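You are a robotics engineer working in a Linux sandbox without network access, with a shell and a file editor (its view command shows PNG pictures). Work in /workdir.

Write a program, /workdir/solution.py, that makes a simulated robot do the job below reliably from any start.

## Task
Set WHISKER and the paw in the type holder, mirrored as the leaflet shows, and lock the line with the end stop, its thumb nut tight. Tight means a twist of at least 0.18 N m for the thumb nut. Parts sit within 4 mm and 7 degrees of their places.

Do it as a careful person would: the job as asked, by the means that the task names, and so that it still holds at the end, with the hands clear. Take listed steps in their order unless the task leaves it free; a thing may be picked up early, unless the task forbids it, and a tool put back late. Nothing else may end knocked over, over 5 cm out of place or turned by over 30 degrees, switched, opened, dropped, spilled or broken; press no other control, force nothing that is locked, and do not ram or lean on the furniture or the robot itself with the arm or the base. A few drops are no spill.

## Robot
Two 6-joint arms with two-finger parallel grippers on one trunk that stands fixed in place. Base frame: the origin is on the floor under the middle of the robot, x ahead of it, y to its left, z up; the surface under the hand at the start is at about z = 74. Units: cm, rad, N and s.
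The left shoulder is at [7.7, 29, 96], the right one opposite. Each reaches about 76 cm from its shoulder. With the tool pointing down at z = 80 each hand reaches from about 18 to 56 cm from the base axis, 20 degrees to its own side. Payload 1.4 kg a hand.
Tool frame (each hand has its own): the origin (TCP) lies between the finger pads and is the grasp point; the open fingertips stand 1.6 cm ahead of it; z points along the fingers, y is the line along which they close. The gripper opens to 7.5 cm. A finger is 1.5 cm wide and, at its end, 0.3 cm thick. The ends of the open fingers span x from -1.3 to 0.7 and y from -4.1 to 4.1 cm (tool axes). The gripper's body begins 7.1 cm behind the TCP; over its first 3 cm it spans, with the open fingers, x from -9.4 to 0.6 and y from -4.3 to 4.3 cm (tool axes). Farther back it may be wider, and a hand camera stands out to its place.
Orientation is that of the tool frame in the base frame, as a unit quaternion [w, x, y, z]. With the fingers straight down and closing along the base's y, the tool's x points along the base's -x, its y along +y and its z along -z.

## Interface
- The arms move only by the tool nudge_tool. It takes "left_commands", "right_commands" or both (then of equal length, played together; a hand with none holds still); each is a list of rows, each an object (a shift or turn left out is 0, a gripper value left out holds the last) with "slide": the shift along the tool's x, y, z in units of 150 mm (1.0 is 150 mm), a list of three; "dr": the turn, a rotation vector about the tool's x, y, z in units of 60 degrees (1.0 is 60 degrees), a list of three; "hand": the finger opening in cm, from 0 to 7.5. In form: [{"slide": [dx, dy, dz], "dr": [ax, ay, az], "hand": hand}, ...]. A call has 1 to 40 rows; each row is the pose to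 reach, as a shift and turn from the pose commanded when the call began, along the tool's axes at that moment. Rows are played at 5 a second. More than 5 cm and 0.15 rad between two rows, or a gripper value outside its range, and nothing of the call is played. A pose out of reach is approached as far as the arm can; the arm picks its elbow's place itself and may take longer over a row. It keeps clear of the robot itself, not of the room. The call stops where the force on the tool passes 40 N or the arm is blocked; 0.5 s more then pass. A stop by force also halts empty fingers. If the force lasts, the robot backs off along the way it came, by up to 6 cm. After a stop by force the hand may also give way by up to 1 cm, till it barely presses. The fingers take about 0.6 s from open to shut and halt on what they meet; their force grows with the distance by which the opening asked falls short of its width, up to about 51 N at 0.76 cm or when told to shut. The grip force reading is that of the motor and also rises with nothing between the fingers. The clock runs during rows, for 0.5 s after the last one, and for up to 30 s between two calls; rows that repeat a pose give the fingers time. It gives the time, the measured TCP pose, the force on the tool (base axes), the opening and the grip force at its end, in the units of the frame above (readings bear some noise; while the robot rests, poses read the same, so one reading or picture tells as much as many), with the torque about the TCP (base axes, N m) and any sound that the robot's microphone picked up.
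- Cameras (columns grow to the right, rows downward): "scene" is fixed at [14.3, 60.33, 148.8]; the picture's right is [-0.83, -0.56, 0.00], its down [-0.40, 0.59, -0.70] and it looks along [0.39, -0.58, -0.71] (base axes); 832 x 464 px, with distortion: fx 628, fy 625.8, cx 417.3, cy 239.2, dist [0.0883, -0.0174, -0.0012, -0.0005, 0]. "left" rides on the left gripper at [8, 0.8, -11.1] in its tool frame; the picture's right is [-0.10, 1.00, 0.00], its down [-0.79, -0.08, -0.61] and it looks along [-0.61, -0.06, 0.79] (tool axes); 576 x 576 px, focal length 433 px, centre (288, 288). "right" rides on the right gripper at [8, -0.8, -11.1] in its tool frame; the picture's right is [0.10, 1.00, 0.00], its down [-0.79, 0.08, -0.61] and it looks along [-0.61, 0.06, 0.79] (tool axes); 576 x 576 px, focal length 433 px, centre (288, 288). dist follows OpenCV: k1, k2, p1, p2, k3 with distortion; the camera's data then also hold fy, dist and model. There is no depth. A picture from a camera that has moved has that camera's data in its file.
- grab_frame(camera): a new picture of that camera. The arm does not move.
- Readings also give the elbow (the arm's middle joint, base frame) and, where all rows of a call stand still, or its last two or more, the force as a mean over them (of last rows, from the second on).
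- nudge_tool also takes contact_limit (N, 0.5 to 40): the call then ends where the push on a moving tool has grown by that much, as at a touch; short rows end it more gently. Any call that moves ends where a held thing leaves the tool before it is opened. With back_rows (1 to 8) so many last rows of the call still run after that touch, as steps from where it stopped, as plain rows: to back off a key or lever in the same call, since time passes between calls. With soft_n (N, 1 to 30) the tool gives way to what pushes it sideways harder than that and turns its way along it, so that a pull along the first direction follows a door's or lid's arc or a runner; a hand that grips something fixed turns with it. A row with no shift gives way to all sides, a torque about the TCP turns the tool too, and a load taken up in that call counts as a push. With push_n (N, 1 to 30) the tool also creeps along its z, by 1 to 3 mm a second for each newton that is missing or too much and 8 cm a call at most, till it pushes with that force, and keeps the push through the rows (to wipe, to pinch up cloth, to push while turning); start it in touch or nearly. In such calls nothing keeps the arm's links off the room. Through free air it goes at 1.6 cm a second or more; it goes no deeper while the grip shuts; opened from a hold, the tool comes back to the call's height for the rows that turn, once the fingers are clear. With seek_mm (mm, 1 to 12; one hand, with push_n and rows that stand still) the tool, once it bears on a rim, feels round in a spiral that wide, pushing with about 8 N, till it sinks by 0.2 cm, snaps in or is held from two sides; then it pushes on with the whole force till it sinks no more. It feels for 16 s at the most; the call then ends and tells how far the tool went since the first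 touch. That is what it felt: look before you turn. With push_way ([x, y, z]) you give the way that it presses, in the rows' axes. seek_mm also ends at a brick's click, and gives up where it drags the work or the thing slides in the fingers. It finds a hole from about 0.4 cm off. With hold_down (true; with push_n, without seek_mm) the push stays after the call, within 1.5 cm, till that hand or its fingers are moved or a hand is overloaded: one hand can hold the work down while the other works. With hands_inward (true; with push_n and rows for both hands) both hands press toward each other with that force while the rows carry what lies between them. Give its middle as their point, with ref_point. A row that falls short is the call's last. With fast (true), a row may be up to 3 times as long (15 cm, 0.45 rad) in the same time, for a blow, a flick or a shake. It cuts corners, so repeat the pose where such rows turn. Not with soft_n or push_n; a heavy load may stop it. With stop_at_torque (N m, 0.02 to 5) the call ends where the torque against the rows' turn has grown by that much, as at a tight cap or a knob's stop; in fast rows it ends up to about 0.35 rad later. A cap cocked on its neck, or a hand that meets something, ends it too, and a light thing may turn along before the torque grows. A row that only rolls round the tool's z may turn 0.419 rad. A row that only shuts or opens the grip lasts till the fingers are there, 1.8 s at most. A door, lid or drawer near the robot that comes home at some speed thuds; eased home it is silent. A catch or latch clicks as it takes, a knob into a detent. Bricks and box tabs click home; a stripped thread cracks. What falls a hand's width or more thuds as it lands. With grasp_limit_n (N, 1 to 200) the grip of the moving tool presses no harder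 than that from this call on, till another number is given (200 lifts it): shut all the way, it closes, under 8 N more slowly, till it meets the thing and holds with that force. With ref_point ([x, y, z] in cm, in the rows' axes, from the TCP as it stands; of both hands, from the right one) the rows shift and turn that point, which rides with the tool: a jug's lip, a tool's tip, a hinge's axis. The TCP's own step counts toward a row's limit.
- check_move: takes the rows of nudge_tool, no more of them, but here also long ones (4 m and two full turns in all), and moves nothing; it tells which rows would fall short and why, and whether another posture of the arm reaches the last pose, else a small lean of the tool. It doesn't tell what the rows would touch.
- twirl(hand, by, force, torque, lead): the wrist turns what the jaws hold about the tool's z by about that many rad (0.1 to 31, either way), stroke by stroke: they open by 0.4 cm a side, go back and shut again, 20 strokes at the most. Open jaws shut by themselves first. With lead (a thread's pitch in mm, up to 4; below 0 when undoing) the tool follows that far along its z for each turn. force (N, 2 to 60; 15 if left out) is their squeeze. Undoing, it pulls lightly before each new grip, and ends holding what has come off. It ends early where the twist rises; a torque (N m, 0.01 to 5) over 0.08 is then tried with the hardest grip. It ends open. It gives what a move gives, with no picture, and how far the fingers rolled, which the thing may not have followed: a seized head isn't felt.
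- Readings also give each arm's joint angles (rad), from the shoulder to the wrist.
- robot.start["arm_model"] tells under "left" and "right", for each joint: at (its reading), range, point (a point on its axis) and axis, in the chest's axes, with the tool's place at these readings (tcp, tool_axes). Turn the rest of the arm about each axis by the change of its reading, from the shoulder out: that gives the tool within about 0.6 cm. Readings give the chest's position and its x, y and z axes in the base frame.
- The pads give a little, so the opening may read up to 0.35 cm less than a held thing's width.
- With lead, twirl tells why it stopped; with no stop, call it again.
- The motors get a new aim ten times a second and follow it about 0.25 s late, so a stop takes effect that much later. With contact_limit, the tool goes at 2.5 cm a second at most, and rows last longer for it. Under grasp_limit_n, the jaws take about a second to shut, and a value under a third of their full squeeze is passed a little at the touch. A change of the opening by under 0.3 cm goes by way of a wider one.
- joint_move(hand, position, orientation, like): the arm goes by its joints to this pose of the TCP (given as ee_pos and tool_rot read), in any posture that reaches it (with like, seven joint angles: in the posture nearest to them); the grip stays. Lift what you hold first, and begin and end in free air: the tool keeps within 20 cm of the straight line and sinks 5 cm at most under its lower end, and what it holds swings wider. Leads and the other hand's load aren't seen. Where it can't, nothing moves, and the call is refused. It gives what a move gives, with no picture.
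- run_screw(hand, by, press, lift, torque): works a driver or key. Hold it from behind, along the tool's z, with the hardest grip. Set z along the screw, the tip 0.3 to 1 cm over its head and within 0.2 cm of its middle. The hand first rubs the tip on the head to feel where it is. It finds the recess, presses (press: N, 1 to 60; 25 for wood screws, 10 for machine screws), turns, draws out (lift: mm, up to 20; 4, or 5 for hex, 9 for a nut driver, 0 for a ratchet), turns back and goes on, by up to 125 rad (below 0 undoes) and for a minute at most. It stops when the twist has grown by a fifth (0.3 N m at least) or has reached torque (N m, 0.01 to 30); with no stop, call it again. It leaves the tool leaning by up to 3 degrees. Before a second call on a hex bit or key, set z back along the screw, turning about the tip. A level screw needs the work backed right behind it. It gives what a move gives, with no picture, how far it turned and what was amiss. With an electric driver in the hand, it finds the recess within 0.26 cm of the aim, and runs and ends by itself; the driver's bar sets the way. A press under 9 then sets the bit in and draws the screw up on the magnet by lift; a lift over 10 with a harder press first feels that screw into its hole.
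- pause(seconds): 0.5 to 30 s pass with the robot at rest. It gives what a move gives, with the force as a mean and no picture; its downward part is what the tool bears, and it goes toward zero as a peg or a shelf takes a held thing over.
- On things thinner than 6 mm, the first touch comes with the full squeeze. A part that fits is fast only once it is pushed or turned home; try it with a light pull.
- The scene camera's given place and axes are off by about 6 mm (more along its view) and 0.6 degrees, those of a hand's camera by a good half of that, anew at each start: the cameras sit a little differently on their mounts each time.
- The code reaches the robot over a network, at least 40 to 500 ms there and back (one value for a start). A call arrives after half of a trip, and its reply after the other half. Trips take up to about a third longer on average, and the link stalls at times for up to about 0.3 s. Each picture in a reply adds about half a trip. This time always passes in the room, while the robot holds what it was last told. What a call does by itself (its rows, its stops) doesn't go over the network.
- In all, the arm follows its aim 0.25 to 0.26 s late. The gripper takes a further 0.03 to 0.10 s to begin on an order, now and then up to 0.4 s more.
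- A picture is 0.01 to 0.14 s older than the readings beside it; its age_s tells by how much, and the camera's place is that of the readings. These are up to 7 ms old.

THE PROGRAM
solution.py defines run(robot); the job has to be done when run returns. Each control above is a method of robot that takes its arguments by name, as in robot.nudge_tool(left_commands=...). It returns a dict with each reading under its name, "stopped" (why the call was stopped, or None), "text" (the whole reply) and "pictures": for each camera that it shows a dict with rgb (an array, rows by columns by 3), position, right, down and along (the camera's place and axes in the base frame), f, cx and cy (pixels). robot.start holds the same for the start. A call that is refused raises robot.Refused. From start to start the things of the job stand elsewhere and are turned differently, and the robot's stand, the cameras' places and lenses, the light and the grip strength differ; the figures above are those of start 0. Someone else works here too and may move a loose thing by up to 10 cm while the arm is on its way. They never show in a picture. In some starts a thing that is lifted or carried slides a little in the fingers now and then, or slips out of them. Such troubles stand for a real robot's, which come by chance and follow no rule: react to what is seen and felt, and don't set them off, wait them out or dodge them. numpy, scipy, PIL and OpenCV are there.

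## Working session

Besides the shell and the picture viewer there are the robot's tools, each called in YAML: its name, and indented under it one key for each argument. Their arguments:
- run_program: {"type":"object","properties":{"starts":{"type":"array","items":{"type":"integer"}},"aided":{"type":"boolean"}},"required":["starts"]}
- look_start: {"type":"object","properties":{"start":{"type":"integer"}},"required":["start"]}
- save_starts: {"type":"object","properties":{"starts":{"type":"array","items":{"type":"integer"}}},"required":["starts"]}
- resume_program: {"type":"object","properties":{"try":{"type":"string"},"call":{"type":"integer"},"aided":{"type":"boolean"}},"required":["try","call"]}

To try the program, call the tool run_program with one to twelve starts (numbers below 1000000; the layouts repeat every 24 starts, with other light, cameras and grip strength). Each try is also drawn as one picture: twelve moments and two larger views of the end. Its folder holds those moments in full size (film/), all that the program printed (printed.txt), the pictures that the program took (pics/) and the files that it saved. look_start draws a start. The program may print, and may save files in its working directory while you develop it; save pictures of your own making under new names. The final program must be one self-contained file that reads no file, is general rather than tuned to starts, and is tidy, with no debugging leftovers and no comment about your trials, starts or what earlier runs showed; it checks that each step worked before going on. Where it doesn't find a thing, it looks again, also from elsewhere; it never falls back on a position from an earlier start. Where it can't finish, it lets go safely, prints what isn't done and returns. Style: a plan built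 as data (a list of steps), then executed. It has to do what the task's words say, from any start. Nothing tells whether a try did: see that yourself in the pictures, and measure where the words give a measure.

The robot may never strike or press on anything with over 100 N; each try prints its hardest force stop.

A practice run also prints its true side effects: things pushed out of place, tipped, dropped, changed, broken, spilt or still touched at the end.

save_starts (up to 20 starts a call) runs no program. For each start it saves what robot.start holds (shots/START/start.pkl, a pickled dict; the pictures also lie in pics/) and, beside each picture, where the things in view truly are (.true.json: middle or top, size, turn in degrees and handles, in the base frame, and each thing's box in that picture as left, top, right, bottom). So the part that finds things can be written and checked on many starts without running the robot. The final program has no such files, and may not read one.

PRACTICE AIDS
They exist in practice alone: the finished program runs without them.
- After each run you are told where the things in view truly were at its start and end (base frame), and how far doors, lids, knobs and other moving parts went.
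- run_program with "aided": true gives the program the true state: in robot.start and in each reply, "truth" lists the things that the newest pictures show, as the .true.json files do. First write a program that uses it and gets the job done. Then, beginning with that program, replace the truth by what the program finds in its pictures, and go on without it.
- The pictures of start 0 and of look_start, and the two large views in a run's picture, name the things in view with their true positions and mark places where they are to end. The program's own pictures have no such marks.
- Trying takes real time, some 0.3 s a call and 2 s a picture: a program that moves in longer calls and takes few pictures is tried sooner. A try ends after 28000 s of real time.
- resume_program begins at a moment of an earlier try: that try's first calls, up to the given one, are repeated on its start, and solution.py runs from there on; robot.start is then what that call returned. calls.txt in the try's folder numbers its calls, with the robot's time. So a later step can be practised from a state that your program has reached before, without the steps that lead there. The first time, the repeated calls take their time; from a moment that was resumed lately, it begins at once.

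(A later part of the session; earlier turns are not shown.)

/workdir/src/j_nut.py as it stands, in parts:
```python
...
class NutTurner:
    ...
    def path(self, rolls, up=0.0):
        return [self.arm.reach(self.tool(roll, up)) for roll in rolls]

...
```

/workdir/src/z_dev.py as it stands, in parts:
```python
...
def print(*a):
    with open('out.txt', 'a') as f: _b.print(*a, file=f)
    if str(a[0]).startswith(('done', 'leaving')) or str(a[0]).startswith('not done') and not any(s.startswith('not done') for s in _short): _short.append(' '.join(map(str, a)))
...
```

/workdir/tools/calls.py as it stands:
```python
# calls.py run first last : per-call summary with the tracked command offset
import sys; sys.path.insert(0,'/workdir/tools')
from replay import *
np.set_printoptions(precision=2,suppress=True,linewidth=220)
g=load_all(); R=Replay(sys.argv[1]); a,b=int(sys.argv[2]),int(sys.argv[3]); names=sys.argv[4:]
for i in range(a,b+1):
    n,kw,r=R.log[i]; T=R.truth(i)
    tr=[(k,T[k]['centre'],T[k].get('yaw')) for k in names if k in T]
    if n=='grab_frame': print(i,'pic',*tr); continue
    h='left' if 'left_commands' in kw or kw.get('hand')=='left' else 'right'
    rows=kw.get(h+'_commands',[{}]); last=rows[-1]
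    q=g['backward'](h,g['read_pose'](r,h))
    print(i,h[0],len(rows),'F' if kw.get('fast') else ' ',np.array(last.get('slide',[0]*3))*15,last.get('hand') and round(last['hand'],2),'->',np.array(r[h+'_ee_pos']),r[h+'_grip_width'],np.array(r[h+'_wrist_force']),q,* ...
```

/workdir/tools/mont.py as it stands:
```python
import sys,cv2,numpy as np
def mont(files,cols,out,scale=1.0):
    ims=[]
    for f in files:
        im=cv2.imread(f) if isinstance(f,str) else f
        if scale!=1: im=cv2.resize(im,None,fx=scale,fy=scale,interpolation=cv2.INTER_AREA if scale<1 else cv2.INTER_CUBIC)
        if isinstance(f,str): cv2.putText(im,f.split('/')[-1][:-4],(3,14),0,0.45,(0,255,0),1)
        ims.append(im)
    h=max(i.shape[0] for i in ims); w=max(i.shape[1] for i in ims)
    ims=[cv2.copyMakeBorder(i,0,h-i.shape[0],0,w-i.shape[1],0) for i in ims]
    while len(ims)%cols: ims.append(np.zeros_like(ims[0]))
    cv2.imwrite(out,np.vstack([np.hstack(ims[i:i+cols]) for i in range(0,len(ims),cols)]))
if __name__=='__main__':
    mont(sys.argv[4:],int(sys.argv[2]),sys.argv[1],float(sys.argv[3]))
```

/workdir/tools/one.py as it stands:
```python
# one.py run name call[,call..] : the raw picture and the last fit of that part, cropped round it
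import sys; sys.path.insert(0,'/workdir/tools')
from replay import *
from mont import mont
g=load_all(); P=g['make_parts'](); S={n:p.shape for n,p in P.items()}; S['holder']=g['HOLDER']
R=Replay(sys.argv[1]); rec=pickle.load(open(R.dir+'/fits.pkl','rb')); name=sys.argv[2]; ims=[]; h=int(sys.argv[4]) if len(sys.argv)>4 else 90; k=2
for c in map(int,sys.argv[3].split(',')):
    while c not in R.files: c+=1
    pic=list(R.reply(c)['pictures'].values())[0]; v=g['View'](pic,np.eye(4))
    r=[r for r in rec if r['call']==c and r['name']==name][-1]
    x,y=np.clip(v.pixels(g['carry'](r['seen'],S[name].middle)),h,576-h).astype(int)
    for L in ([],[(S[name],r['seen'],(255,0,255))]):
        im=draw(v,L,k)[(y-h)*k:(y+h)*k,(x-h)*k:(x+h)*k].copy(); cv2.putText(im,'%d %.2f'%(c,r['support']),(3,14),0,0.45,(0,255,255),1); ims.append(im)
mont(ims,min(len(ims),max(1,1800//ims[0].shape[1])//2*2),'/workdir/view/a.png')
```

```bash
cd /workdir && grep -v "^   hold .*| holder" runs/041_start70/out.txt | cut -c1-170 | grep -v "^  down\|^    twist\|^  nut\|^  put" | head -230
```

```text
@0 look the bench over t=0
vote -0.41 mat [ 35.75  68.75 -19.    26.5 ] missing []
@27 set the W type t=55
@27 fetch W t=55
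course strain 14.0 -> 1.5 cost 11.6 [57. +11.7j 45.6+14.8j 39.2+23.5j] yaw -87 -55 span 54 ['W', 'E']
route W 5.7 n 16 left tilt 0 skew 0 q 90 [42.51 20.17] [39.47 -1.2 ]
  near W 0.78 1.00 [-0.26 -0.19  0.23] -0.8 z 74.23
  near W 0.92 1.00 [ 0.02 -0.07  0.16] 1.3 z 74.39
   hold 0.94 0.62 [-0.03 -0.19 -0.02] 1.3
  near W 0.89 1.00 [-0.08  0.07 -0.14] 0.3 z 74.58
@49 fetch W t=133
course strain 14.0 -> 1.5 cost 9.4 [57. +11.7j 45.6+14.8j 39.2+23.5j] yaw -87 -55 span 54 ['E']
route E 6.9 n 28 left tilt 0 skew 0 q 90 [44.14 14.02] [54.16 23.91]
  near E 0.85 1.00 [0.43 0.31 0.24] -1.6 z 74.24
  near E 0.88 1.00 [-0.03 -0.08 -0.09] -0.7 z 74.15
hold 0.41 0.32 [-0.04 -0.22 -0.08] 5.1 0.94
set the W type: the E isn't in the hand as it should be
SETBACK
@59 set the W type t=151
   !! 60 stopped in row 1 (left hand): the held thing left the tool; the commanded pose is now the measured one ["left joints allow a turn about the tool's z of: [0.873, 
  near E 0.34 1.00 [-0.63 -0.35  0.01] -6.0 z 73.89
set the W type: the E isn't where it was
SETBACK
@73 set the W type t=179
@81 fetch W t=190
course strain 13.2 -> 1.5 cost 9.4 [56.5+10.7j 45.1+13.7j 38.8+22.4j] yaw -88 -56 span 54 ['E']
route E 6.8 n 13 left tilt 0 skew 0 q -90 [44.4  14.55] [38.96  5.94]
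  near E 0.72 1.00 [-0.06 -0.13  0.36] 0.1 z 74.36
  near E 0.79 1.00 [-0.03 -0.15 -0.01] 0.1 z 74.35
hold 0.39 0.24 [-0.06  0.5  -0.  ] 1.2 0.92
set the W type: the E isn't in the hand as it should be
SETBACK
@91 set the W type t=212
   !! 92 stopped in row 1 (left hand): the held thing left the tool; the commanded pose is now the measured one ["left joints allow a turn about the tool's z of: [4.014, 
  near E 0.35 1.00 [ 0.52 -0.07  0.05] -6.1 z 74.30
set the W type: the E isn't where it was
SETBACK
@105 set the W type t=242
@112 fetch W t=251
   fallen [('0.80', 90), ('0.71', 90), ('0.67', 90), ('0.65', 90), ('0.53', 180)]
  study E [44.4 11.  74. ] 3 0.80 ('lean 90', array([44.23, 11.68, 75.33]))
righting E 5.0 n 5 left lean 90 -> 90 tilt 0 skew 0 [43.99 12.81] [45.98 15.55]
  near E 0.80 1.00 [-0.19  0.65 -0.01] -0.2 z 75.54
  near E 0.82 1.00 [0.04 0.23 0.23] -0.3 z 75.77
   hold 0.80 0.35 [ 0.34 -0.32  0.  ] 0.1
  near E 0.79 1.00 [-0.23  0.13  0.21] -0.4 z 75.70
@144 fetch W t=334
righting E 9.6 n 15 left lean 90 -> 0 tilt 49 skew 0 [45.93 15.75] [43.93 20.95]
  near E 0.81 1.00 [ 0.63  0.26 -0.38] 0.5 z 75.15
  near E 0.79 1.00 [-0.21  0.07 -0.01] 0.3 z 75.22
   hold 0.84 0.55 [ 0.07 -0.16 -0.06] 4.8
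  near E 0.78 1.00 [0.07 0.04 0.3 ] -1.6 z 74.61
@163 fetch W t=376
course strain 13.1 -> 1.4 cost 10.3 [56.4+10.6j 45. +13.7j 38.6+22.4j] yaw -88 -56 span 54 ['E']
route E 7.6 n 46 left tilt 15 skew 0 q 90 [44.4 21. ] [38.14  4.89]
  near E 0.78 1.00 [0.   0.14 0.33] 0.8 z 74.33
  near E 0.68 1.00 [-0.07 -0.08  0.09] -0.5 z 74.42
   hold 0.70 0.61 [-0.05  0.02  0.06] 1.3
  near E 0.89 1.00 [-0.15  0.17  0.04] -0.7 z 74.68
@182 fetch W t=420
course strain 13.1 -> 1.4 cost 8.1 [56.4+10.6j 45. +13.7j 38.6+22.4j] yaw -88 -56 span 54 []
  tow tilt 25 opening 0.53 [-0.01  0.16  0.12]
  towed 0.53 [-0.04 -0.06 -0.07]
  holder off plan [-0.23 -1.95 -0.15]
@199 fetch W t=464
route W 0.2 n 0 left tilt 0 skew 0 q 0 [39.56 -1.17] True
  near W 0.78 1.00 [ 0.05 -0.24  0.08] -0.3 z 74.08
  near W 0.78 1.00 [ 0.22 -0.13  0.32] -0.7 z 74.40
   hold 0.95 0.59 [-0.14 -0.04  0.39] 2.4
set the W type: the W is gripped too low to go between the rails
SETBACK
@210 set the W type t=486
  near W 0.88 1.00 [-0.03 -0.17 -0.16] 0.4 z 74.31
@224 fetch W t=515
route W 1.5 n 0 left tilt 0 skew 0 q 0 [50.16 17.87] True
  near W 0.80 1.00 [0.13 0.01 0.2 ] 0.0 z 74.20
  near W 0.91 1.00 [-0.06  0.08  0.09] 0.0 z 74.29
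   hold 0.92 0.64 [-0.15 -0.06  0.11] 1.2
  SET W 0.84 0.57 [ 0.1   0.02 -0.11] [ 0.13  0.53 -0.24] 
@255 set the H type t=571
@255 fetch H t=571
route H 5.8 n 29 right tilt 15 skew 0 q 90 [ 54.05 -16.6 ] [37.86 -2.84]
  near H 0.88 1.00 [ 0.58 -0.04  0.27] 0.0 z 74.27
  near H 0.89 1.00 [-0.05 -0.12  0.11] -0.4 z 74.38
set the H type: the fingers missed the H
SETBACK
@269 set the H type t=612
@278 fetch H t=627
route H 7.4 n 55 right tilt 15 skew 0 q -90 [ 53.77 -16.12] [38.47 -8.38]
  near H 0.20 1.00 [ 0.49  0.83 -0.09] -2.0 z 73.91
set the H type: the H isn't where it was
SETBACK
@281 set the H type t=636
@288 fetch H t=650
   fallen [('0.86', 90), ('0.86', 90), ('0.67', 90), ('0.67', 90), ('0.64', 90)]
  study H [ 54.45 -16.15  74.  ] 3 0.86 ('lean 90', array([ 54.47, -15.84,  75.09]))
righting H 7.4 n 26 right lean 90 -> 90 tilt 20 skew 0 [ 55.28 -16.65] [ 41.57 -12.41]
  near H 0.83 1.00 [-0.33 -0.33 -0.2 ] -0.5 z 75.17
  near H 0.75 1.00 [-0.17  0.33 -0.02] 0.1 z 75.34
   hold 0.73 0.48 [ 0.15 -0.39  0.01] 2.0
  near H 0.77 1.00 [-0.16  0.12  0.19] 0.0 z 75.34
@323 fetch H t=732
righting H 11.6 n 36 left lean 90 -> 0 tilt 49 skew 0 [ 41.43 -12.47] [38.7  -1.87]
  near H 0.88 1.00 [-0.5  -0.14 -0.27] 0.8 z 75.34
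  near H 0.83 1.00 [-0.2  -0.08 -0.04] 0.4 z 75.54
   hold 0.98 0.61 [0.08 0.03 0.11] 5.0
  near H 0.84 1.00 [-0.02 -0.04  0.19] -1.7 z 74.24
@346 fetch H t=788
route H 0.2 n 0 left tilt 0 skew 0 q 0 [38.92 -2.14] True
  near H 0.75 1.00 [ 0.48 -0.17 -0.1 ] 1.0 z 73.90
  near H 0.81 1.00 [ 0.13 -0.02  0.2 ] 0.5 z 74.09
   hold 0.74 0.59 [ 0.1  -0.04  0.06] 2.9
  SET H 0.74 0.54 [-0.01 -0.02  0.05] [-1.12  0.33  0.08] 
@378 set the I type t=852
@378 fetch I t=852
route I 8.1 n 0 left tilt 30 skew 0 q 0 [ 48.68 -10.9 ] True
  near I 0.72 1.00 [ 0.17 -0.42  0.37] -0.5 z 74.37
  near I 0.83 1.00 [-0.02  0.33  0.15] 0.1 z 74.52
   hold 0.58 0.63 [-0.13 -0.05  0.15] 0.4
  SET I 0.68 0.56 [-0.08  0.05 -0.03] [-0.01 -0.15 -0.3 ] 
@409 set the S type t=913
@409 fetch S t=913
route S 17.4 n 136 left tilt 42 skew 0 q -90 [64.66  1.07] [54.65 11.68]
  near S 0.69 1.00 [ 0.75 -0.21  0.67] 0.4 z 74.67
  near S 0.82 1.00 [-0.17  0.3   0.06] -1.6 z 74.73
   hold 0.79 0.65 [ 0.04 -0.3   0.05] 0.9
  near S 0.88 1.00 [-0.01 -0.04  0.1 ] -0.6 z 74.64
@431 fetch S t=959
route S 2.0 n 0 left tilt 15 skew 0 q 0 [54.85 11.59] True
  near S 0.62 1.00 [0.52 0.01 0.17] -0.8 z 74.17
  near S 0.73 1.00 [-0.04  0.28  0.04] -0.1 z 74.21
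   hold 0.75 0.75 [-0.47 -0.04 -0.47] 1.3
  SET S 0.71 0.57 [-0.33  0.02  0.02] [ 0.87  0.27 -0.44] 
@458 set the K type t=1010
@458 fetch K t=1010
route K 8.5 n 49 left tilt 15 skew 0 q 90 [58.74 19.51] [37.76 -0.99]
  near K 0.81 1.00 [0.4  0.2  0.25] -1.1 z 74.25
  near K 0.83 1.00 [-0.03 -0.12 -0.05] -0.9 z 74.20
   hold 0.81 0.46 [-0.03  0.03 -0.  ] 2.5
  near K 0.81 1.00 [0.02 0.06 0.  ] 1.3 z 74.01
@478 fetch K t=1058
route K 0.1 n 0 left tilt 0 skew 0 q 0 [38.05 -1.26] True
  near K 0.82 1.00 [ 0.32 -0.03  0.05] 0.7 z 74.05
  near K 0.75 1.00 [ 0.17 -0.01  0.13] 0.2 z 74.18
   hold 0.92 0.60 [ 0.08 -0.04  0.08] 1.7
  SET K 0.79 0.50 [-0.04 -0.02 -0.06] [-0.7  -0.02 -0.21] 
@508 set the E type t=1119
@508 fetch E t=1119
route E 1.8 n 0 left tilt 15 skew 0 q 0 [38.29  5.06] True
  near E 0.76 1.00 [ 0.52 -0.51 -0.09] -2.2 z 73.91
  near E 0.78 1.00 [ 0.09  0.01 -0.05] 0.9 z 73.86
   hold 0.70 0.65 [ 0.07 -0.05 -0.01] 3.2
   refit 0.47 2.76
  SET E 0.68 0.53 [-0.05 -0.01 -0.08] [ 0.28 -0.68  0.2 ] 
@536 set the R type t=1171
@536 fetch R t=1171
route R 3.6 n 0 left tilt 15 skew 0 q 0 [45.51 -0.04] True
  near R 0.79 1.00 [ 0.57 -0.44  0.36] -3.9 z 74.36
  near R 0.76 1.00 [-0.13 -0.15 -0.05] 0.6 z 74.31
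   hold 0.79 0.67 [ 0.12 -0.04 -0.06] 0.8
  SET R 0.77 0.52 [ 0.15 -0.04 -0.1 ] [-0.52 -0.38  0.12] 
@565 set the paw type t=1229
@565 fetch paw t=1229
route paw 1.9 n 0 left tilt 15 skew 0 q 0 [44.62 -4.73] True
  near paw 0.78 1.00 [-0.33 -0.1   0.41] -0.7 z 74.41
  near paw 0.89 1.00 [ 0.19  0.16 -0.01] 0.7 z 74.40
   hold 0.79 0.72 [ 0.08 -0.03 -0.05] 0.9
  SET paw 0.77 0.53 [-0.2   0.01  0.  ] [-0.51  0.14  0.24] 
  near paw 0.78 0.91 [ 0.08  0.03 -0.14] 0.8 z 75.04
  SET paw 0.72 0.53 [-0.06  0.03  0.01] [-0.31  0.36  0.02] 
@605 set the end stop over the stud t=1305
@605 fetch end stop t=1305
route end stop 24.2 n 225 left tilt 50 skew 15 q -15 [68.91  5.32] [38.46  1.48]
  near end stop 0.72 1.00 [-0.02  0.44  0.51] 0.0 z 74.51
  near end stop 0.81 1.00 [ 0.12 -0.07  0.25] -0.1 z 74.76
set the end stop over the stud: the fingers missed the end stop
SETBACK
@615 set the end stop over the stud t=1334
@624 fetch end stop t=1346
route end stop 26.4 n 265 left tilt 50 skew 15 q -15 [69.28  5.43] [37.85  3.76]
  near end stop 0.70 1.00 [-0.06  0.08  0.53] 0.0 z 74.53
  near end stop 0.81 1.00 [ 0.1  -0.02  0.25] 0.0 z 74.78
  skew 1.77 [0.58, 0.74, 0.8, 0.73]
   hold 0.95 1.00 [-0.08  0.01 -0.46] 9.3
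  near end stop 0.82 1.00 [-0.36  0.05  0.24] 1.5 z 74.24
@651 fetch end stop t=1406
route end stop 0.2 n 0 left tilt 0 skew 0 q 0 [38.08  4.26] True
  near end stop 0.91 1.00 [ 0.    0.17 -0.04] 0.3 z 73.96
  near end stop 0.85 1.00 [0.02 0.19 0.05] 0.4 z 74.01
   hold 0.75 0.59 [ 0.03 -0.04  0.09] 0.2
   refit 0.46 2.59
   refit 0.46 2.62
   no holder 0.47 2.70 0.42
   refit 0.46 2.62
   refit 0.43 2.71
   no holder 0.46 2.65 0.32
   refit 0.45 2.66
   no holder 0.44 2.60 0.39
   refit 0.46 2.69
set the end stop over the stud: the end stop sticks on its way down
SETBACK
@678 set the end stop over the stud t=1464
@685 fetch end stop t=1474
  on holder end stop 0.49 [-6.61  0.11  1.19  0.02 -0.01 -0.05]
   fallen [('0.30', 90), ('0.28', 90), ('0.27', 0), ('0.24', 90), ('0.24', 0)]
   fallen [('0.34', 70), ('0.29', 116), ('0.28', 51), ('0.27', 56), ('0.27', 56)]
  study end stop [38.1  21.05 74.  ] 3 0.34 ('lean 70', array([38.37, 21.14, 76.3 ]))
   fallen [('0.35', 90), ('0.35', 90), ('0.33', 90), ('0.33', 90), ('0.31', 90)]
   fallen [('0.47', 97), ('0.44', 127), ('0.44', 53), ('0.44', 83), ('0.43', 83)]
  study end stop [36.3  30.65 74.  ] 3 0.47 ('lean 97', array([36.38, 31.7 , 75.05]))
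   fallen [('0.30', 90), ('0.27', 90), ('0.27', 90), ('0.26', 90), ('0.25', 0)]
   fallen [('0.28', 143), ('0.27', 38), ('0.26', 44), ('0.24', 124), ('0.24', 78)]
  study end stop [47.85 33.35 74.  ] 3 0.30 ('lean 90', array([48.49, 34.6 , 74.76]))
   fallen [('0.26', 90), ('0.25', 90), ('0.24', 90), ('0.23', 90), ('0.23', 90)]
   fallen [('0.34', 134), ('0.34', 46), ('0.30', 46), ('0.27', 132), ('0.27', 129)]
  study end stop [53.55 32.3  74.  ] 3 0.34 ('lean 134', array([54.42, 31.68, 74.97]))
   fallen [('0.28', 90), ('0.28', 90), ('0.28', 90), ('0.25', 90), ('0.22', 0)]
   fallen [('0.40', 57), ('0.32', 123), ('0.32', 147), ('0.32', 57), ('0.31', 123)]
  study end stop [55.65 31.7  74.  ] 3 0.40 ('lean 57', array([55.84, 30.61, 74.94]))
   fallen [('0.35', 0), ('0.35', 180), ('0.34', 90), ('0.34', 90), ('0.33', 90)]
   fallen [('0.55', 138), ('0.54', 42), ('0.54', 42), ('0.54', 138), ('0.53', 138)]
  study end stop [69.15 29.45 74.  ] 3 0.55 ('lean 138', array([69.84, 31.78, 74.83]))
  on holder end stop 0.30 [-5.14  0.07  1.19  0.    0.03 -3.1 ]
set the end stop over the stud: the end stop wasn't found
SETBACK
@770 set the end stop over the stud t=1835
@776 fetch end stop t=1854
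  on holder end stop 0.51 [-6.9  -0.08  1.75  0.01  0.   -0.  ]
   fallen [('0.29', 90), ('0.29', 90), ('0.27', 0), ('0.27', 180), ('0.27', 180)]
   fallen [('0.39', 53), ('0.39', 127), ('0.39', 127), ('0.38', 77), ('0.38', 53)]
```

```bash
cd /workdir && python3 tools/calls.py 041_start70 49 66 | cut -c1-220; python3 tools/one.py 041_start70 E 51,53,58,83,85,90 110
```

```text
49 pic
50 l 1   [ 0.14 -0.45 -0.22] None -> [39.93 -1.2  80.86] 7.5 [-0.5  1.2 -2. ] [ 0.81  0.93  1.14  1.06  1.52 -1.2 ] 
51 l 7   [15.66 -1.87 -0.91] 7.5 -> [44.54 13.34 81.26] 7.5 [ 6.1 -2.9 -1.4] [ 0.48  0.77  1.43  0.94  1.53 -1.1 ] 
52 pic
53 l 12 F [0.51 0.35 3.88] 3.7 -> [45.17 13.83 78.28] 3.7 [-0.4  0.1 -0.6] [ 0.47  0.8   1.5   0.8   1.54 -1.12] 
54 pic
55 l 14 F [ 0.06 -0.08  2.05] 2.5 -> [45.38 14.07 76.17] 2.51 [-1.6 -0.8 -0.4] [ 0.47  0.84  1.52  0.74  1.54 -1.13] 
56 l 1   [0. 0. 0.] 0.0 -> [45.33 14.04 76.17] 1.27 [-3.7  2.  -0.4] [ 0.47  0.84  1.52  0.74  1.54 -1.13] 
57 l 11 F [ 0.03  0.05 -1.53] None -> [45.24 13.91 77.54] 1.24 [-2.3  1.3 -0.8] [ 0.47  0.82  1.5   0.78  1.54 -1.13] 
58 l 2   [-0.31  0.04 -4.42] None -> [45.3  13.83 80.88] 0.94 [-0.3  0.6 -2. ] [ 0.47  0.77  1.45  0.9   1.54 -1.13] 
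59 pic
60 l 2   [-0.01  0.01  1.19] None -> [45.12 13.98 81.2 ] 0.0 [-1.4  0.8 -0.9] [ 0.47  0.77  1.44  0.92  1.54 -1.13] stopped in row 1 (left hand): the held thing left the tool; the commanded pose is now the measured one s
61 l 1   [0. 0. 0.] 0.8 -> [45.12 14.   81.2 ] 0.81 [-0.8  0.3 -1.2] [ 0.47  0.77  1.44  0.92  1.54 -1.13] 
62 l 1   [0 0 0] None -> [45.13 14.01 81.19] 0.81 [0.7 0.  1. ] [ 0.47  0.77  1.44  0.92  1.54 -1.13] 
63 l 12   [-7.94  8.29 -6.09] None -> [51.96  6.61 84.93] 0.81 [ 1.2  1.3 -3.3] [ 0.47  0.73  1.38  0.52  1.55 -0.04] 
64 pic
65 l 7   [ 8.86 -4.39  0.56] None -> [45.29  5.5  82.83] 0.81 [-8.7  5.5  0.4] [0.5  0.91 1.11 1.03 1.56 0.6 ] 
66 l 14 F [0.23 0.17 4.72] None -> [44.59  5.48 77.27] 0.81 [-4.6  3.1  0. ] [0.51 1.   1.17 0.92 1.57 0.64] 
```

View /workdir/view/a.png

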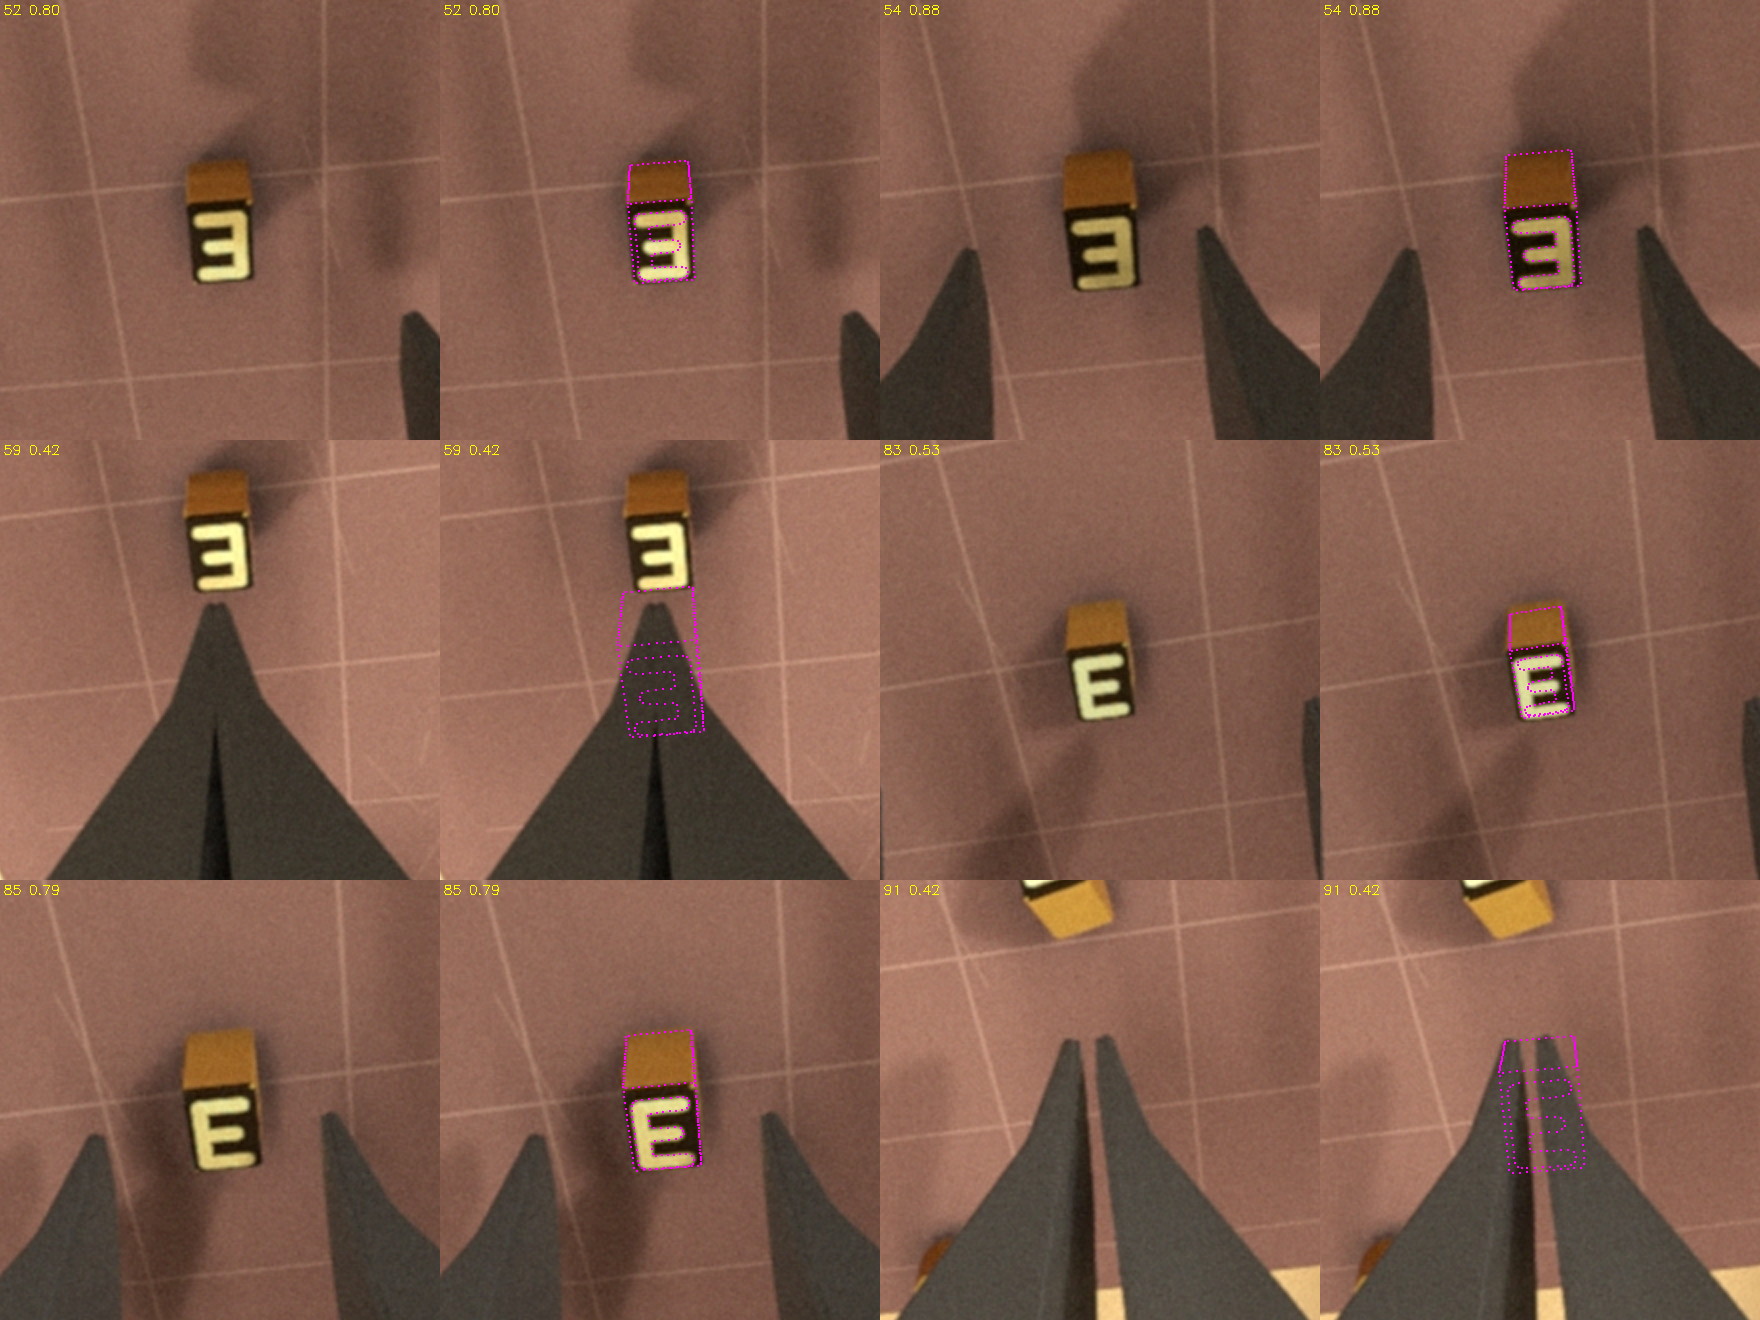

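```bash
cd /workdir && cat tools/slips.py tools/drops.py; python3 tools/drops.py 2>&1 | tail -40
```

```text
import sys; sys.path.insert(0,'/workdir/tools')
from replay import *
pre=sys.argv[1] if len(sys.argv)>1 else ''
for d in sorted(glob.glob(f'/workdir/runs/{pre}*')):
    if not os.path.exists(d+'/log.pkl'): continue
    try: log=pickle.load(open(d+'/log.pkl','rb'))
    except Exception: continue
    if len(log[0])!=3 or len(log[-1])!=3: continue
    T={}; out=[]
    for i,(n,kw,r) in enumerate(log):
        old=dict(T)
        for t in r.get('truth') or []: T[short(t['name'])]=t
        if 'left the tool' in (r.get('stopped') or ''):
            ch=[(k,old[k]['centre'],T[k]['centre'],T[k].get('tilt')) for k in T if k in old and np.linalg.norm(np.subtract(old[k]['centre'],T[k]['centre']))>0.9]
            if ch: out.append((i,round(r['t']),r['stopped'][11:17],ch))
    if len(log)>60: print(os.path.basename(d),len(log),*out)
import sys; sys.path.insert(0,'/workdir/tools')
from replay import *
from mont import mont
np.set_printoptions(precision=2,suppress=True,linewidth=200)
g=load_all()
def mk(d):
    v=g['View'].__new__(g['View']); v.rgb=d['rgb'].astype(np.float32); v.matrix=d['matrix']; v.pose=d['pose']; v.free=d['free'].copy()
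    v.tone=cv2.GaussianBlur(np.log(v.rgb+20),(0,0),0.6); return v
def cases():
    out=[]
    for f in sorted(glob.glob('/workdir/runs/*/drops.pkl')):
        for d in pickle.load(open(f,'rb')):
            if d['true']['centre'][2]>70 and d['views']: d['run']=f.split('/')[-2]; out.append(d)
    return out
def crop(im,v,p,r=48,k=1):
    u,w=np.round(v.pixels(np.array(p,float))).astype(int); im=np.pad(im,((r*k,r*k),(r*k,r*k),(0,0)))
    u,w=np.clip([u,w],0,575); return im[w*k:(w+2*r)*k,u*k:(u+2*r)*k].copy()
if __name__=='__main__':
    ims=[]
    for i,d in enumerate(cases()):
        for j in range(3):
            if j<len(d['views']):
                v=mk(d['views'][j]); im=crop(draw(v,[],2),v,d['true']['centre'],52,2)
            else: im=np.zeros((208,208,3),np.uint8)
            cv2.putText(im,'%d %s %d'%(i,d['name'],d['true']['tilt']),(3,14),0,0.45,(255,255,0),1); ims.append(im)
    mont(ims,9,'/workdir/view/a.png')
```

```bash
cd /workdir && cat > tools/picks.py <<'E'
# every pick: grasp, openings, slip in the hand
import re,glob,sys,os,pickle,numpy as np
tot=[]
for d in sorted(glob.glob('/workdir/runs/0[3-9]*')+glob.glob('/workdir/runs/1*')):
    if not os.path.exists(d+'/out.txt'): continue
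    L=open(d+'/out.txt').read().split('\n'); n=0; bad=[]
    for i,l in enumerate(L):
        if l.startswith(('route','righting')): n+=1; cur=l; at=i
        if "isn't in the hand" in l or 'missed' in l or 'too low' in l:
            zs=[x.split()[-1] for x in L[at:i] if x.startswith('  near')]
            bad.append('      %s | %s | z %s | lines %d'%(l.split(': ')[-1],cur[:60],zs,i-at))
    print(os.path.basename(d),n); 
    for b in bad: print(b)
E
python3 tools/picks.py | cut -c1-190
```

```text
035_start48 13
035_start49 13
036_start50 17
036_start53 18
036_start54 14
036_start56 14
036_start57 3
036_start59 12
037_start48 0
037_start59 0
038_start48 16
038_start59 22
039_start50 21
      the paw isn't in the hand as it should be | route paw 0.5 n 0 right tilt 0 skew 0 q 0 [36.75  2.22] True | z ['74.20', '74.11'] | lines 6
039_start57 15
040_start60 13
040_start61 14
040_start62 15
040_start63 22
040_start64 13
040_start65 15
041_start64 14
041_start66 15
041_start67 21
      the R isn't in the hand as it should be | route R 6.5 n 6 left tilt 15 skew 0 q 0 [39.58 15.79] True | z ['73.73', '73.71'] | lines 5
      the R isn't in the hand as it should be | righting R 11.9 n 46 left lean 90 -> 0 tilt 49 skew 0 [39.24 | z ['75.07', '75.03'] | lines 5
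041_start68 16
041_start69 13
041_start70 27
      the E isn't in the hand as it should be | route E 6.9 n 28 left tilt 0 skew 0 q 90 [44.14 14.02] [54.1 | z ['74.24', '74.15'] | lines 5
      the E isn't in the hand as it should be | route E 6.8 n 13 left tilt 0 skew 0 q -90 [44.4  14.55] [38. | z ['74.36', '74.35'] | lines 6
      the W is gripped too low to go between the rails | route W 0.2 n 0 left tilt 0 skew 0 q 0 [39.56 -1.17] True | z ['74.08', '74.40'] | lines 7
      the fingers missed the H | route H 5.8 n 29 right tilt 15 skew 0 q 90 [ 54.05 -16.6 ] [ | z ['74.27', '74.38'] | lines 11
      the fingers missed the end stop | route end stop 24.2 n 225 left tilt 50 skew 15 q -15 [68.91  | z ['74.51', '74.76'] | lines 8
      the thumb nut isn't in the hand as it should be | route thumb nut 0.0 n 0 left tilt 0 skew 0 q 0 [48.5 24.4] T | z ['73.97', '73.89'] | lines 7
041_start71 12
041_start72 16
      the K isn't in the hand as it should be | route K 0.2 n 0 left tilt 0 skew 0 q 0 [42.02 32.84] True | z ['73.93', '74.00'] | lines 5
```

```bash
cd /workdir && grep -n -A14 "^@255 fetch H" runs/041_start70/out.txt | cut -c1-150; python3 tools/calls.py 041_start70 256 275 | cut -c1-200; grep -n -A12 "^@605 fetch end" runs/041_start70/out.txt | cut -c1-150; python3 tools/calls.py 041_start70 606 620 | cut -c1-200
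```

```text
112:@255 fetch H t=571
113-route H 5.8 n 29 right tilt 15 skew 0 q 90 [ 54.05 -16.6 ] [37.86 -2.84]
114-  near H 0.88 1.00 [ 0.58 -0.04  0.27] 0.0 z 74.27
115-  near H 0.89 1.00 [-0.05 -0.12  0.11] -0.4 z 74.38
116-  down [ 0.38 -0.74  1.25] q2 1.22
117-  down [ 0.43 -0.72  1.2 ] q2 1.22
118-  down [ 0.55 -0.6   1.19] q2 1.18
119-  down [ 0.56 -0.44  1.22] q2 1.21
120-  down [-0.23  0.03 -0.42] q2 1.24
121-  down [ 0.11 -0.11 -0.86] q2 1.23
122-  down [-0.02 -0.22 -0.8 ] q2 1.24
123-  down [ 0.19 -0.09 -0.3 ] q2 1.23
124-set the H type: the fingers missed the H
125-SETBACK
126-@269 set the H type t=612
256 l 18   [ 38.29  -6.75 -17.44] None -> [23.28 40.59 98.06] 7.5 [3.8 1.6 2.7] [-0.55 -0.17  1.97  1.27  1.55 -0.07] 
257 r 18   [-15.35  36.45  15.75] 7.5 -> [ 54.48 -17.01  83.04] 7.5 [-10.1  -1.7  -0.6] [ 0.26  0.9   1.12  0.85  1.44 -0.53] 
258 pic
259 r 13 F [1.19 0.7  3.61] 4.1 -> [ 54.29 -16.36  78.44] 4.09 [ 1.6 -0.9 -0.4] [ 0.28  0.95  1.22  0.7   1.44 -0.54] 
260 pic
261 r 13 F [0.35 0.17 1.68] 2.9 -> [ 54.49 -16.15  78.25] 2.9 [1.1 0.1 3.3] [ 0.28  0.95  1.22  0.68  1.44 -0.53] 
262 r 12 F [0.03 0.17 0.25] 2.9 -> [ 54.54 -16.13  78.21] 2.9 [-3.6 -2.5  5.1] [ 0.28  0.95  1.22  0.67  1.44 -0.53] 
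263 r 12 F [0.11 0.22 0.22] 2.9 -> [ 54.67 -16.    78.18] 2.9 [-3.6 -1.4  6.2] [ 0.28  0.97  1.18  0.71  1.44 -0.53] 
264 r 12 F [-0.11  0.11 -0.04] 2.9 -> [ 54.66 -15.84  78.23] 2.9 [ 1.4 -1.1  4.8] [ 0.28  0.96  1.21  0.68  1.44 -0.52] 
265 r 12 F [0.04 0.04 0.08] 2.9 -> [ 53.85 -15.38  76.58] 2.9 [-7.3 -1.7  0.5] [ 0.29  0.98  1.24  0.65  1.43 -0.52] 
266 r 10 F [-0.05 -0.04 -0.07] 2.9 -> [ 54.19 -15.52  76.14] 2.9 [-2.7  0.2 -0.2] [ 0.29  0.99  1.23  0.64  1.43 -0.53] 
267 r 11 F [-0.12 -0.01 -0.19] 2.9 -> [ 54.07 -15.63  76.2 ] 2.9 [ 0.3  0.1 -0.4] [ 0.29  0.99  1.24  0.64  1.43 -0.53] 
268 r 11 F [-0.09 -0.02 -0.16] 2.9 -> [ 54.28 -15.5   76.71] 2.9 [-0.7 -0.6  0.5] [ 0.29  0.98  1.23  0.65  1.43 -0.53] 
269 r 1   [0. 0. 0.] 0.0 -> [ 54.28 -15.49  76.71] 2.25 [-1.5  1.2 -0.4] [ 0.29  0.98  1.23  0.65  1.43 -0.53] 
270 r 2   [-0.07 -0.23  0.2 ] None -> [ 54.61 -15.43  76.96] 2.25 [-7.3 -2.3  0.1] [ 0.29  0.98  1.22  0.65  1.43 -0.53] 
271 r 1   [0. 0. 0.] 3.05 -> [ 54.62 -15.43  76.97] 3.06 [-6.2 -2.   0.5] [ 0.29  0.98  1.22  0.65  1.43 -0.53] 
272 r 3   [-2.27 -0.34 -5.66] None -> [ 54.6  -15.5   80.41] 3.06 [ 0.8  0.  -3. ] [ 0.29  0.96  1.12  0.8   1.43 -0.53] 
273 r 1   [ 0.09 -0.02  0.  ] None -> [ 55.1  -15.37  81.9 ] 3.06 [-3.3 -1.2 -2. ] [ 0.29  0.95  1.07  0.84  1.43 -0.53] 
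274 r 1   [0 0 0] None -> [ 54.86 -15.42  81.86] 3.06 [3.  0.6 0.3] [ 0.29  0.95  1.07  0.85  1.43 -0.53] 
275 r 1   [0. 0. 0.] 7.5 -> [ 54.85 -15.4   81.86] 7.5 [ 1.8 -0.4  0.1] [ 0.29  0.95  1.07  0.85  1.43 -0.53] 
294:@605 fetch end stop t=1305
295-route end stop 24.2 n 225 left tilt 50 skew 15 q -15 [68.91  5.32] [38.46  1.48]
296-  near end stop 0.72 1.00 [-0.02  0.44  0.51] 0.0 z 74.51
297-  near end stop 0.81 1.00 [ 0.12 -0.07  0.25] -0.1 z 74.76
298-  down [0.32 0.09 0.83] q2 0.73
299-  down [-0.28  0.06 -0.4 ] q2 0.79
300-  down [-0.09  0.19 -0.41] q2 0.78
301-  down [ 0.66 -0.18  1.81] q2 0.79
302-  down [-0.27  0.02  0.32] q2 0.80
303-set the end stop over the stud: the fingers missed the end stop
304-SETBACK
305-@615 set the end stop over the stud t=1334
306-@624 fetch end stop t=1346
606 l 12   [-19.87  19.1    7.71] 7.5 -> [68.17  6.56 83.04] 7.5 [-11.6   2.5   1.2] [ 0.29  1.19  0.79  0.31  1.21 -0.33] 
607 pic
608 l 13 F [2.85 0.43 2.22] 5.23 -> [69.13  6.88 79.49] 5.2 [-0.6 -0.4  0.2] [ 0.28  1.28  0.77  0.21  1.18 -0.32] 
609 pic
610 l 15 F [ 1.48 -0.16  1.16] 4.03 -> [69.07  6.79 77.57] 4.0 [-5.8  1.2  1.1] [ 0.28  1.33  0.73  0.22  1.19 -0.32] 
611 l 11 F [ 0.15 -0.06  0.07] 4.03 -> [68.48  6.75 76.34] 4.0 [-0.2 -0.1 -1.4] [ 0.28  1.33  0.79  0.18  1.19 -0.31] 
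612 l 10 F [-0.09  0.03 -0.01] 4.03 -> [68.67  6.88 76.33] 4.0 [-3.7  1.2 -0.4] [ 0.28  1.33  0.78  0.17  1.18 -0.32] 
613 l 10 F [-0.09 -0.02 -0.02] 4.03 -> [69.43  6.51 78.58] 4.0 [-11.8   3.    2.5] [ 0.28  1.3   0.79  0.15  1.18 -0.32] 
614 l 13 F [ 0.12 -0.04  0.02] 4.03 -> [68.5   6.71 77.07] 4.0 [-10.4   1.8   1. ] [ 0.28  1.31  0.8   0.18  1.19 -0.31] 
615 l 1   [0. 0. 0.] 0.0 -> [69.11  6.54 78.16] 0.0 [-7.   2.4  1.8] [ 0.28  1.31  0.76  0.2   1.19 -0.31] 
616 l 2   [-1.52  0.18 -0.61] None -> [69.17  6.5  78.51] 0.0 [-9.8  2.3  0.1] [ 0.28  1.31  0.75  0.2   1.19 -0.31] 
617 l 1   [0. 0. 0.] 0.8 -> [69.21  6.57 78.5 ] 0.81 [ 0.   0.1 -0.6] [ 0.28  1.31  0.75  0.2   1.19 -0.31] 
618 l 2   [-3.78  0.13 -2.7 ] None -> [68.96  6.7  79.94] 0.81 [-0.3  0.6 -3.2] [ 0.28  1.3   0.7   0.3   1.19 -0.32] 
619 l 1   [ 0.18 -0.09 -0.22] None -> [69.09  6.67 81.32] 0.81 [-1.6  0.8 -1.2] [ 0.28  1.3   0.64  0.36  1.19 -0.31] 
620 l 1   [0 0 0] None -> [68.84  6.75 81.06] 0.81 [ 0.9  0.1 -0.1] [ 0.28  1.29  0.65  0.37  1.19 -0.31] 
```

```bash
cd /workdir && sed -n '/^@651 fetch/,/^@685/p' runs/041_start70/out.txt | cut -c1-170; grep -n "on holder\|^@\|END\|SET \|^put\|^set the\|!!" runs/041_start70/out.txt | sed -n '/@685/,$p' | cut -c1-170; cat tools/show.py | head -30; python3 tools/show.py 041_start70 664,668,672,676,678,686
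```

```text
@651 fetch end stop t=1406
route end stop 0.2 n 0 left tilt 0 skew 0 q 0 [38.08  4.26] True
  near end stop 0.91 1.00 [ 0.    0.17 -0.04] 0.3 z 73.96
  near end stop 0.85 1.00 [0.02 0.19 0.05] 0.4 z 74.01
  down [-0.14 -0.07  0.24] q2 1.43
  down [-0.09  0.07  0.05] q2 1.43
   hold 0.75 0.59 [ 0.03 -0.04  0.09] 0.2
   hold 0.70 0.59 [ 0.07 -0.01 -0.11] 0.3 | holder 0.50 3.0 [0. 0. 0.] | at [-0.07 -0.51  4.23] [-0.5  1.   0.6] 
   hold 0.77 0.59 [ 0.05  0.   -0.08] 0.3 | holder 0.48 2.6 [-0.06 -0.03 -0.04] | at [ 0.06 -0.01  4.3 ] [-0.5  0.1  0. ] 
   refit 0.46 2.59
   hold 0.66 0.59 [-0.05  0.05  0.11] 0.1 | holder 0.48 2.6 [ 0.1  -0.08  0.02] | at [ 0.07 -0.02  3.59] [-0.1  1.8  0.3] 
   refit 0.46 2.62
   no holder 0.47 2.70 0.42
   hold 0.65 0.59 [-0.01 -0.02 -0.01] 0.1 | holder 0.46 2.6 [0.14 0.02 0.04] | at [-0.03 -0.15  3.34] [0.1 0.2 0.1] 
   refit 0.46 2.62
   hold 0.74 0.59 [-0.04 -0.01  0.03] 0.6 | holder 0.49 2.6 [-0.01  0.04  0.06] | at [0.06 0.02 2.14] [ 0.4  1.1 -0.3] 
   refit 0.43 2.71
   no holder 0.46 2.65 0.32
   hold 0.69 0.57 [-0.5   0.13  0.68] 4.0 | holder 0.43 2.7 [-0.04  0.05  0.02] | at [-0.42  0.11  1.12] [ 1.   3.7 -2.1] 
   refit 0.45 2.66
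   no holder 0.44 2.60 0.39
   hold 0.70 0.56 [0.04 0.03 0.06] 2.4 | holder 0.45 2.7 [ 0.02 -0.04 -0.13] | at [-0.33  0.15  1.13] [ 1.2  0.4 -0.9] 
   refit 0.46 2.69
   hold 0.72 0.48 [-0.17  0.01  0.23] 1.3 | holder 0.49 2.7 [ 0.03 -0.03 -0.08] | at [-0.41  0.2   1.2 ] [-0.   0.3  0.2] 
set the end stop over the stud: the end stop sticks on its way down
SETBACK
@678 set the end stop over the stud t=1464
@685 fetch end stop t=1474
348:@685 fetch end stop t=1474
349:  on holder end stop 0.49 [-6.61  0.11  1.19  0.02 -0.01 -0.05]
368:  on holder end stop 0.30 [-5.14  0.07  1.19  0.    0.03 -3.1 ]
369:set the end stop over the stud: the end stop wasn't found
371:@770 set the end stop over the stud t=1835
372:@776 fetch end stop t=1854
373:  on holder end stop 0.51 [-6.9  -0.08  1.75  0.01  0.   -0.  ]
392:  on holder end stop 0.30 [-5.11  0.07  1.2   0.01  0.03 -3.1 ]
393:set the end stop over the stud: the end stop wasn't found
395:@861 set the end stop over the stud t=2204
396:@867 fetch end stop t=2220
397:  on holder end stop 0.29 [-5.18  0.06  1.21  0.02  0.02 -3.1 ]
416:  on holder end stop 0.28 [-5.34  0.04  1.22  0.01  0.   -3.1 ]
417:set the end stop over the stud: the end stop wasn't found
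419:@952 set the end stop over the stud t=2535
420:@958 fetch end stop t=2550
421:  on holder end stop 0.44 [-6.88 -0.18  2.19  0.01 -0.    0.03]
440:  on holder end stop 0.30 [-5.11  0.06  1.2  -0.    0.02 -3.1 ]
441:set the end stop over the stud: the end stop wasn't found
443:@1043 set the end stop over the stud t=2865
444:@1049 fetch end stop t=2881
445:  on holder end stop 0.60 [-6.79 -0.08  1.76  0.01  0.   -0.  ]
446:  END end stop 0.85 [0.01 0.01 0.15] [ 0.61 -0.38  0.03]
447:@1053 put the thumb nut on the stud t=2895
448:@1053 fetch thumb nut t=2895
456:put the thumb nut on the stud: the thumb nut isn't in the hand as it should be
458:@1064 put the thumb nut on the stud t=2917
459:   !! 1065 stopped in row 1 (left hand): the held thing left the tool; the commanded pose is now the measured one ["left joints allow a turn about the tool's z of: [2
462:@1079 fetch thumb nut t=2944
468:   !! 1090 stopped in row 7 (left hand): the held thing left the tool; the commanded pose is now the measured one ["left joints allow a turn about the tool's z of: [2
469:put the thumb nut on the stud: the left arm was stopped on its way
471:@1090 put the thumb nut on the stud t=2964
472:@1096 fetch thumb nut t=2971
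491:  SET thumb nut 0.77 0.65 [-0.01  0.05  0.04] [-0.93  0.59 -0.  ] 
492:@1142 tighten the thumb nut t=3076
515:@1224 check the line t=3337
516:  END W 0.69 [-0.04 -0.    0.03] [0.02 0.59 0.17]
517:  END H 0.59 [0.03 0.   0.01] [-0.18 -0.69 -0.52]
518:  END I 0.59 [-0.    0.04  0.  ] [ 0.74 -0.04 -0.38]
519:  END S 0.62 [-0.    0.03  0.01] [-0.24 -0.12  0.32]
520:  END K 0.64 [-0.    0.03  0.  ] [ 0.16 -0.08 -0.28]
521:  END E 0.67 [-0.03  0.04 -0.01] [ 0.87  0.63 -0.59]
522:  END R 0.68 [-0.05  0.06  0.02] [ 0.44  1.11 -0.82]
523:  END paw 0.72 [-0.08  0.02  0.01] [0.29 0.5  1.13]
524:  END end stop 0.80 [-0.05  0.03  0.04] [0.06 0.23 0.13]
525:  END thumb nut 0.75 [-0.04 -0.01 -0.01] [ 0.05  0.18 -0.  ]
# show.py run call[,call..] [crop x0,y0,x1,y1] [k]
import sys; sys.path.insert(0,'/workdir/tools')
from replay import *
from mont import mont
g=load_all(); P=g['make_parts'](); S={n:p.shape for n,p in P.items()}; S['holder']=g['HOLDER']
R=Replay(sys.argv[1]); f=R.dir+'/fits.pkl'; rec=pickle.load(open(f,'rb')) if os.path.exists(f) else []
x0,y0,x1,y1=map(int,sys.argv[3].split(',')) if len(sys.argv)>3 else (0,0,576,576); k=int(sys.argv[4]) if len(sys.argv)>4 else 1
ims=[]
for c in map(int,sys.argv[2].split(',')):
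    while c not in R.files: c+=1
    pic=list(R.reply(c)['pictures'].values())[0]; v=g['View'](pic,np.eye(4))
    last={r['name']:r for r in rec if r['call']==c and r['name'] in S}
    im=draw(v,[(S[n],r['seen'],(0,255,0) if n=='holder' else (255,0,255)) for n,r in last.items()],k)[y0*k:y1*k,x0*k:x1*k].copy()
    cv2.putText(im,str(c)+' '+' '.join('%s %.2f'%(n,r['support']) for n,r in last.items()),(3,14),0,0.45,(0,255,255),1); ims.append(im)
mont(ims,min(len(ims),max(1,2000//ims[0].shape[1])),'/workdir/view/a.png')
```

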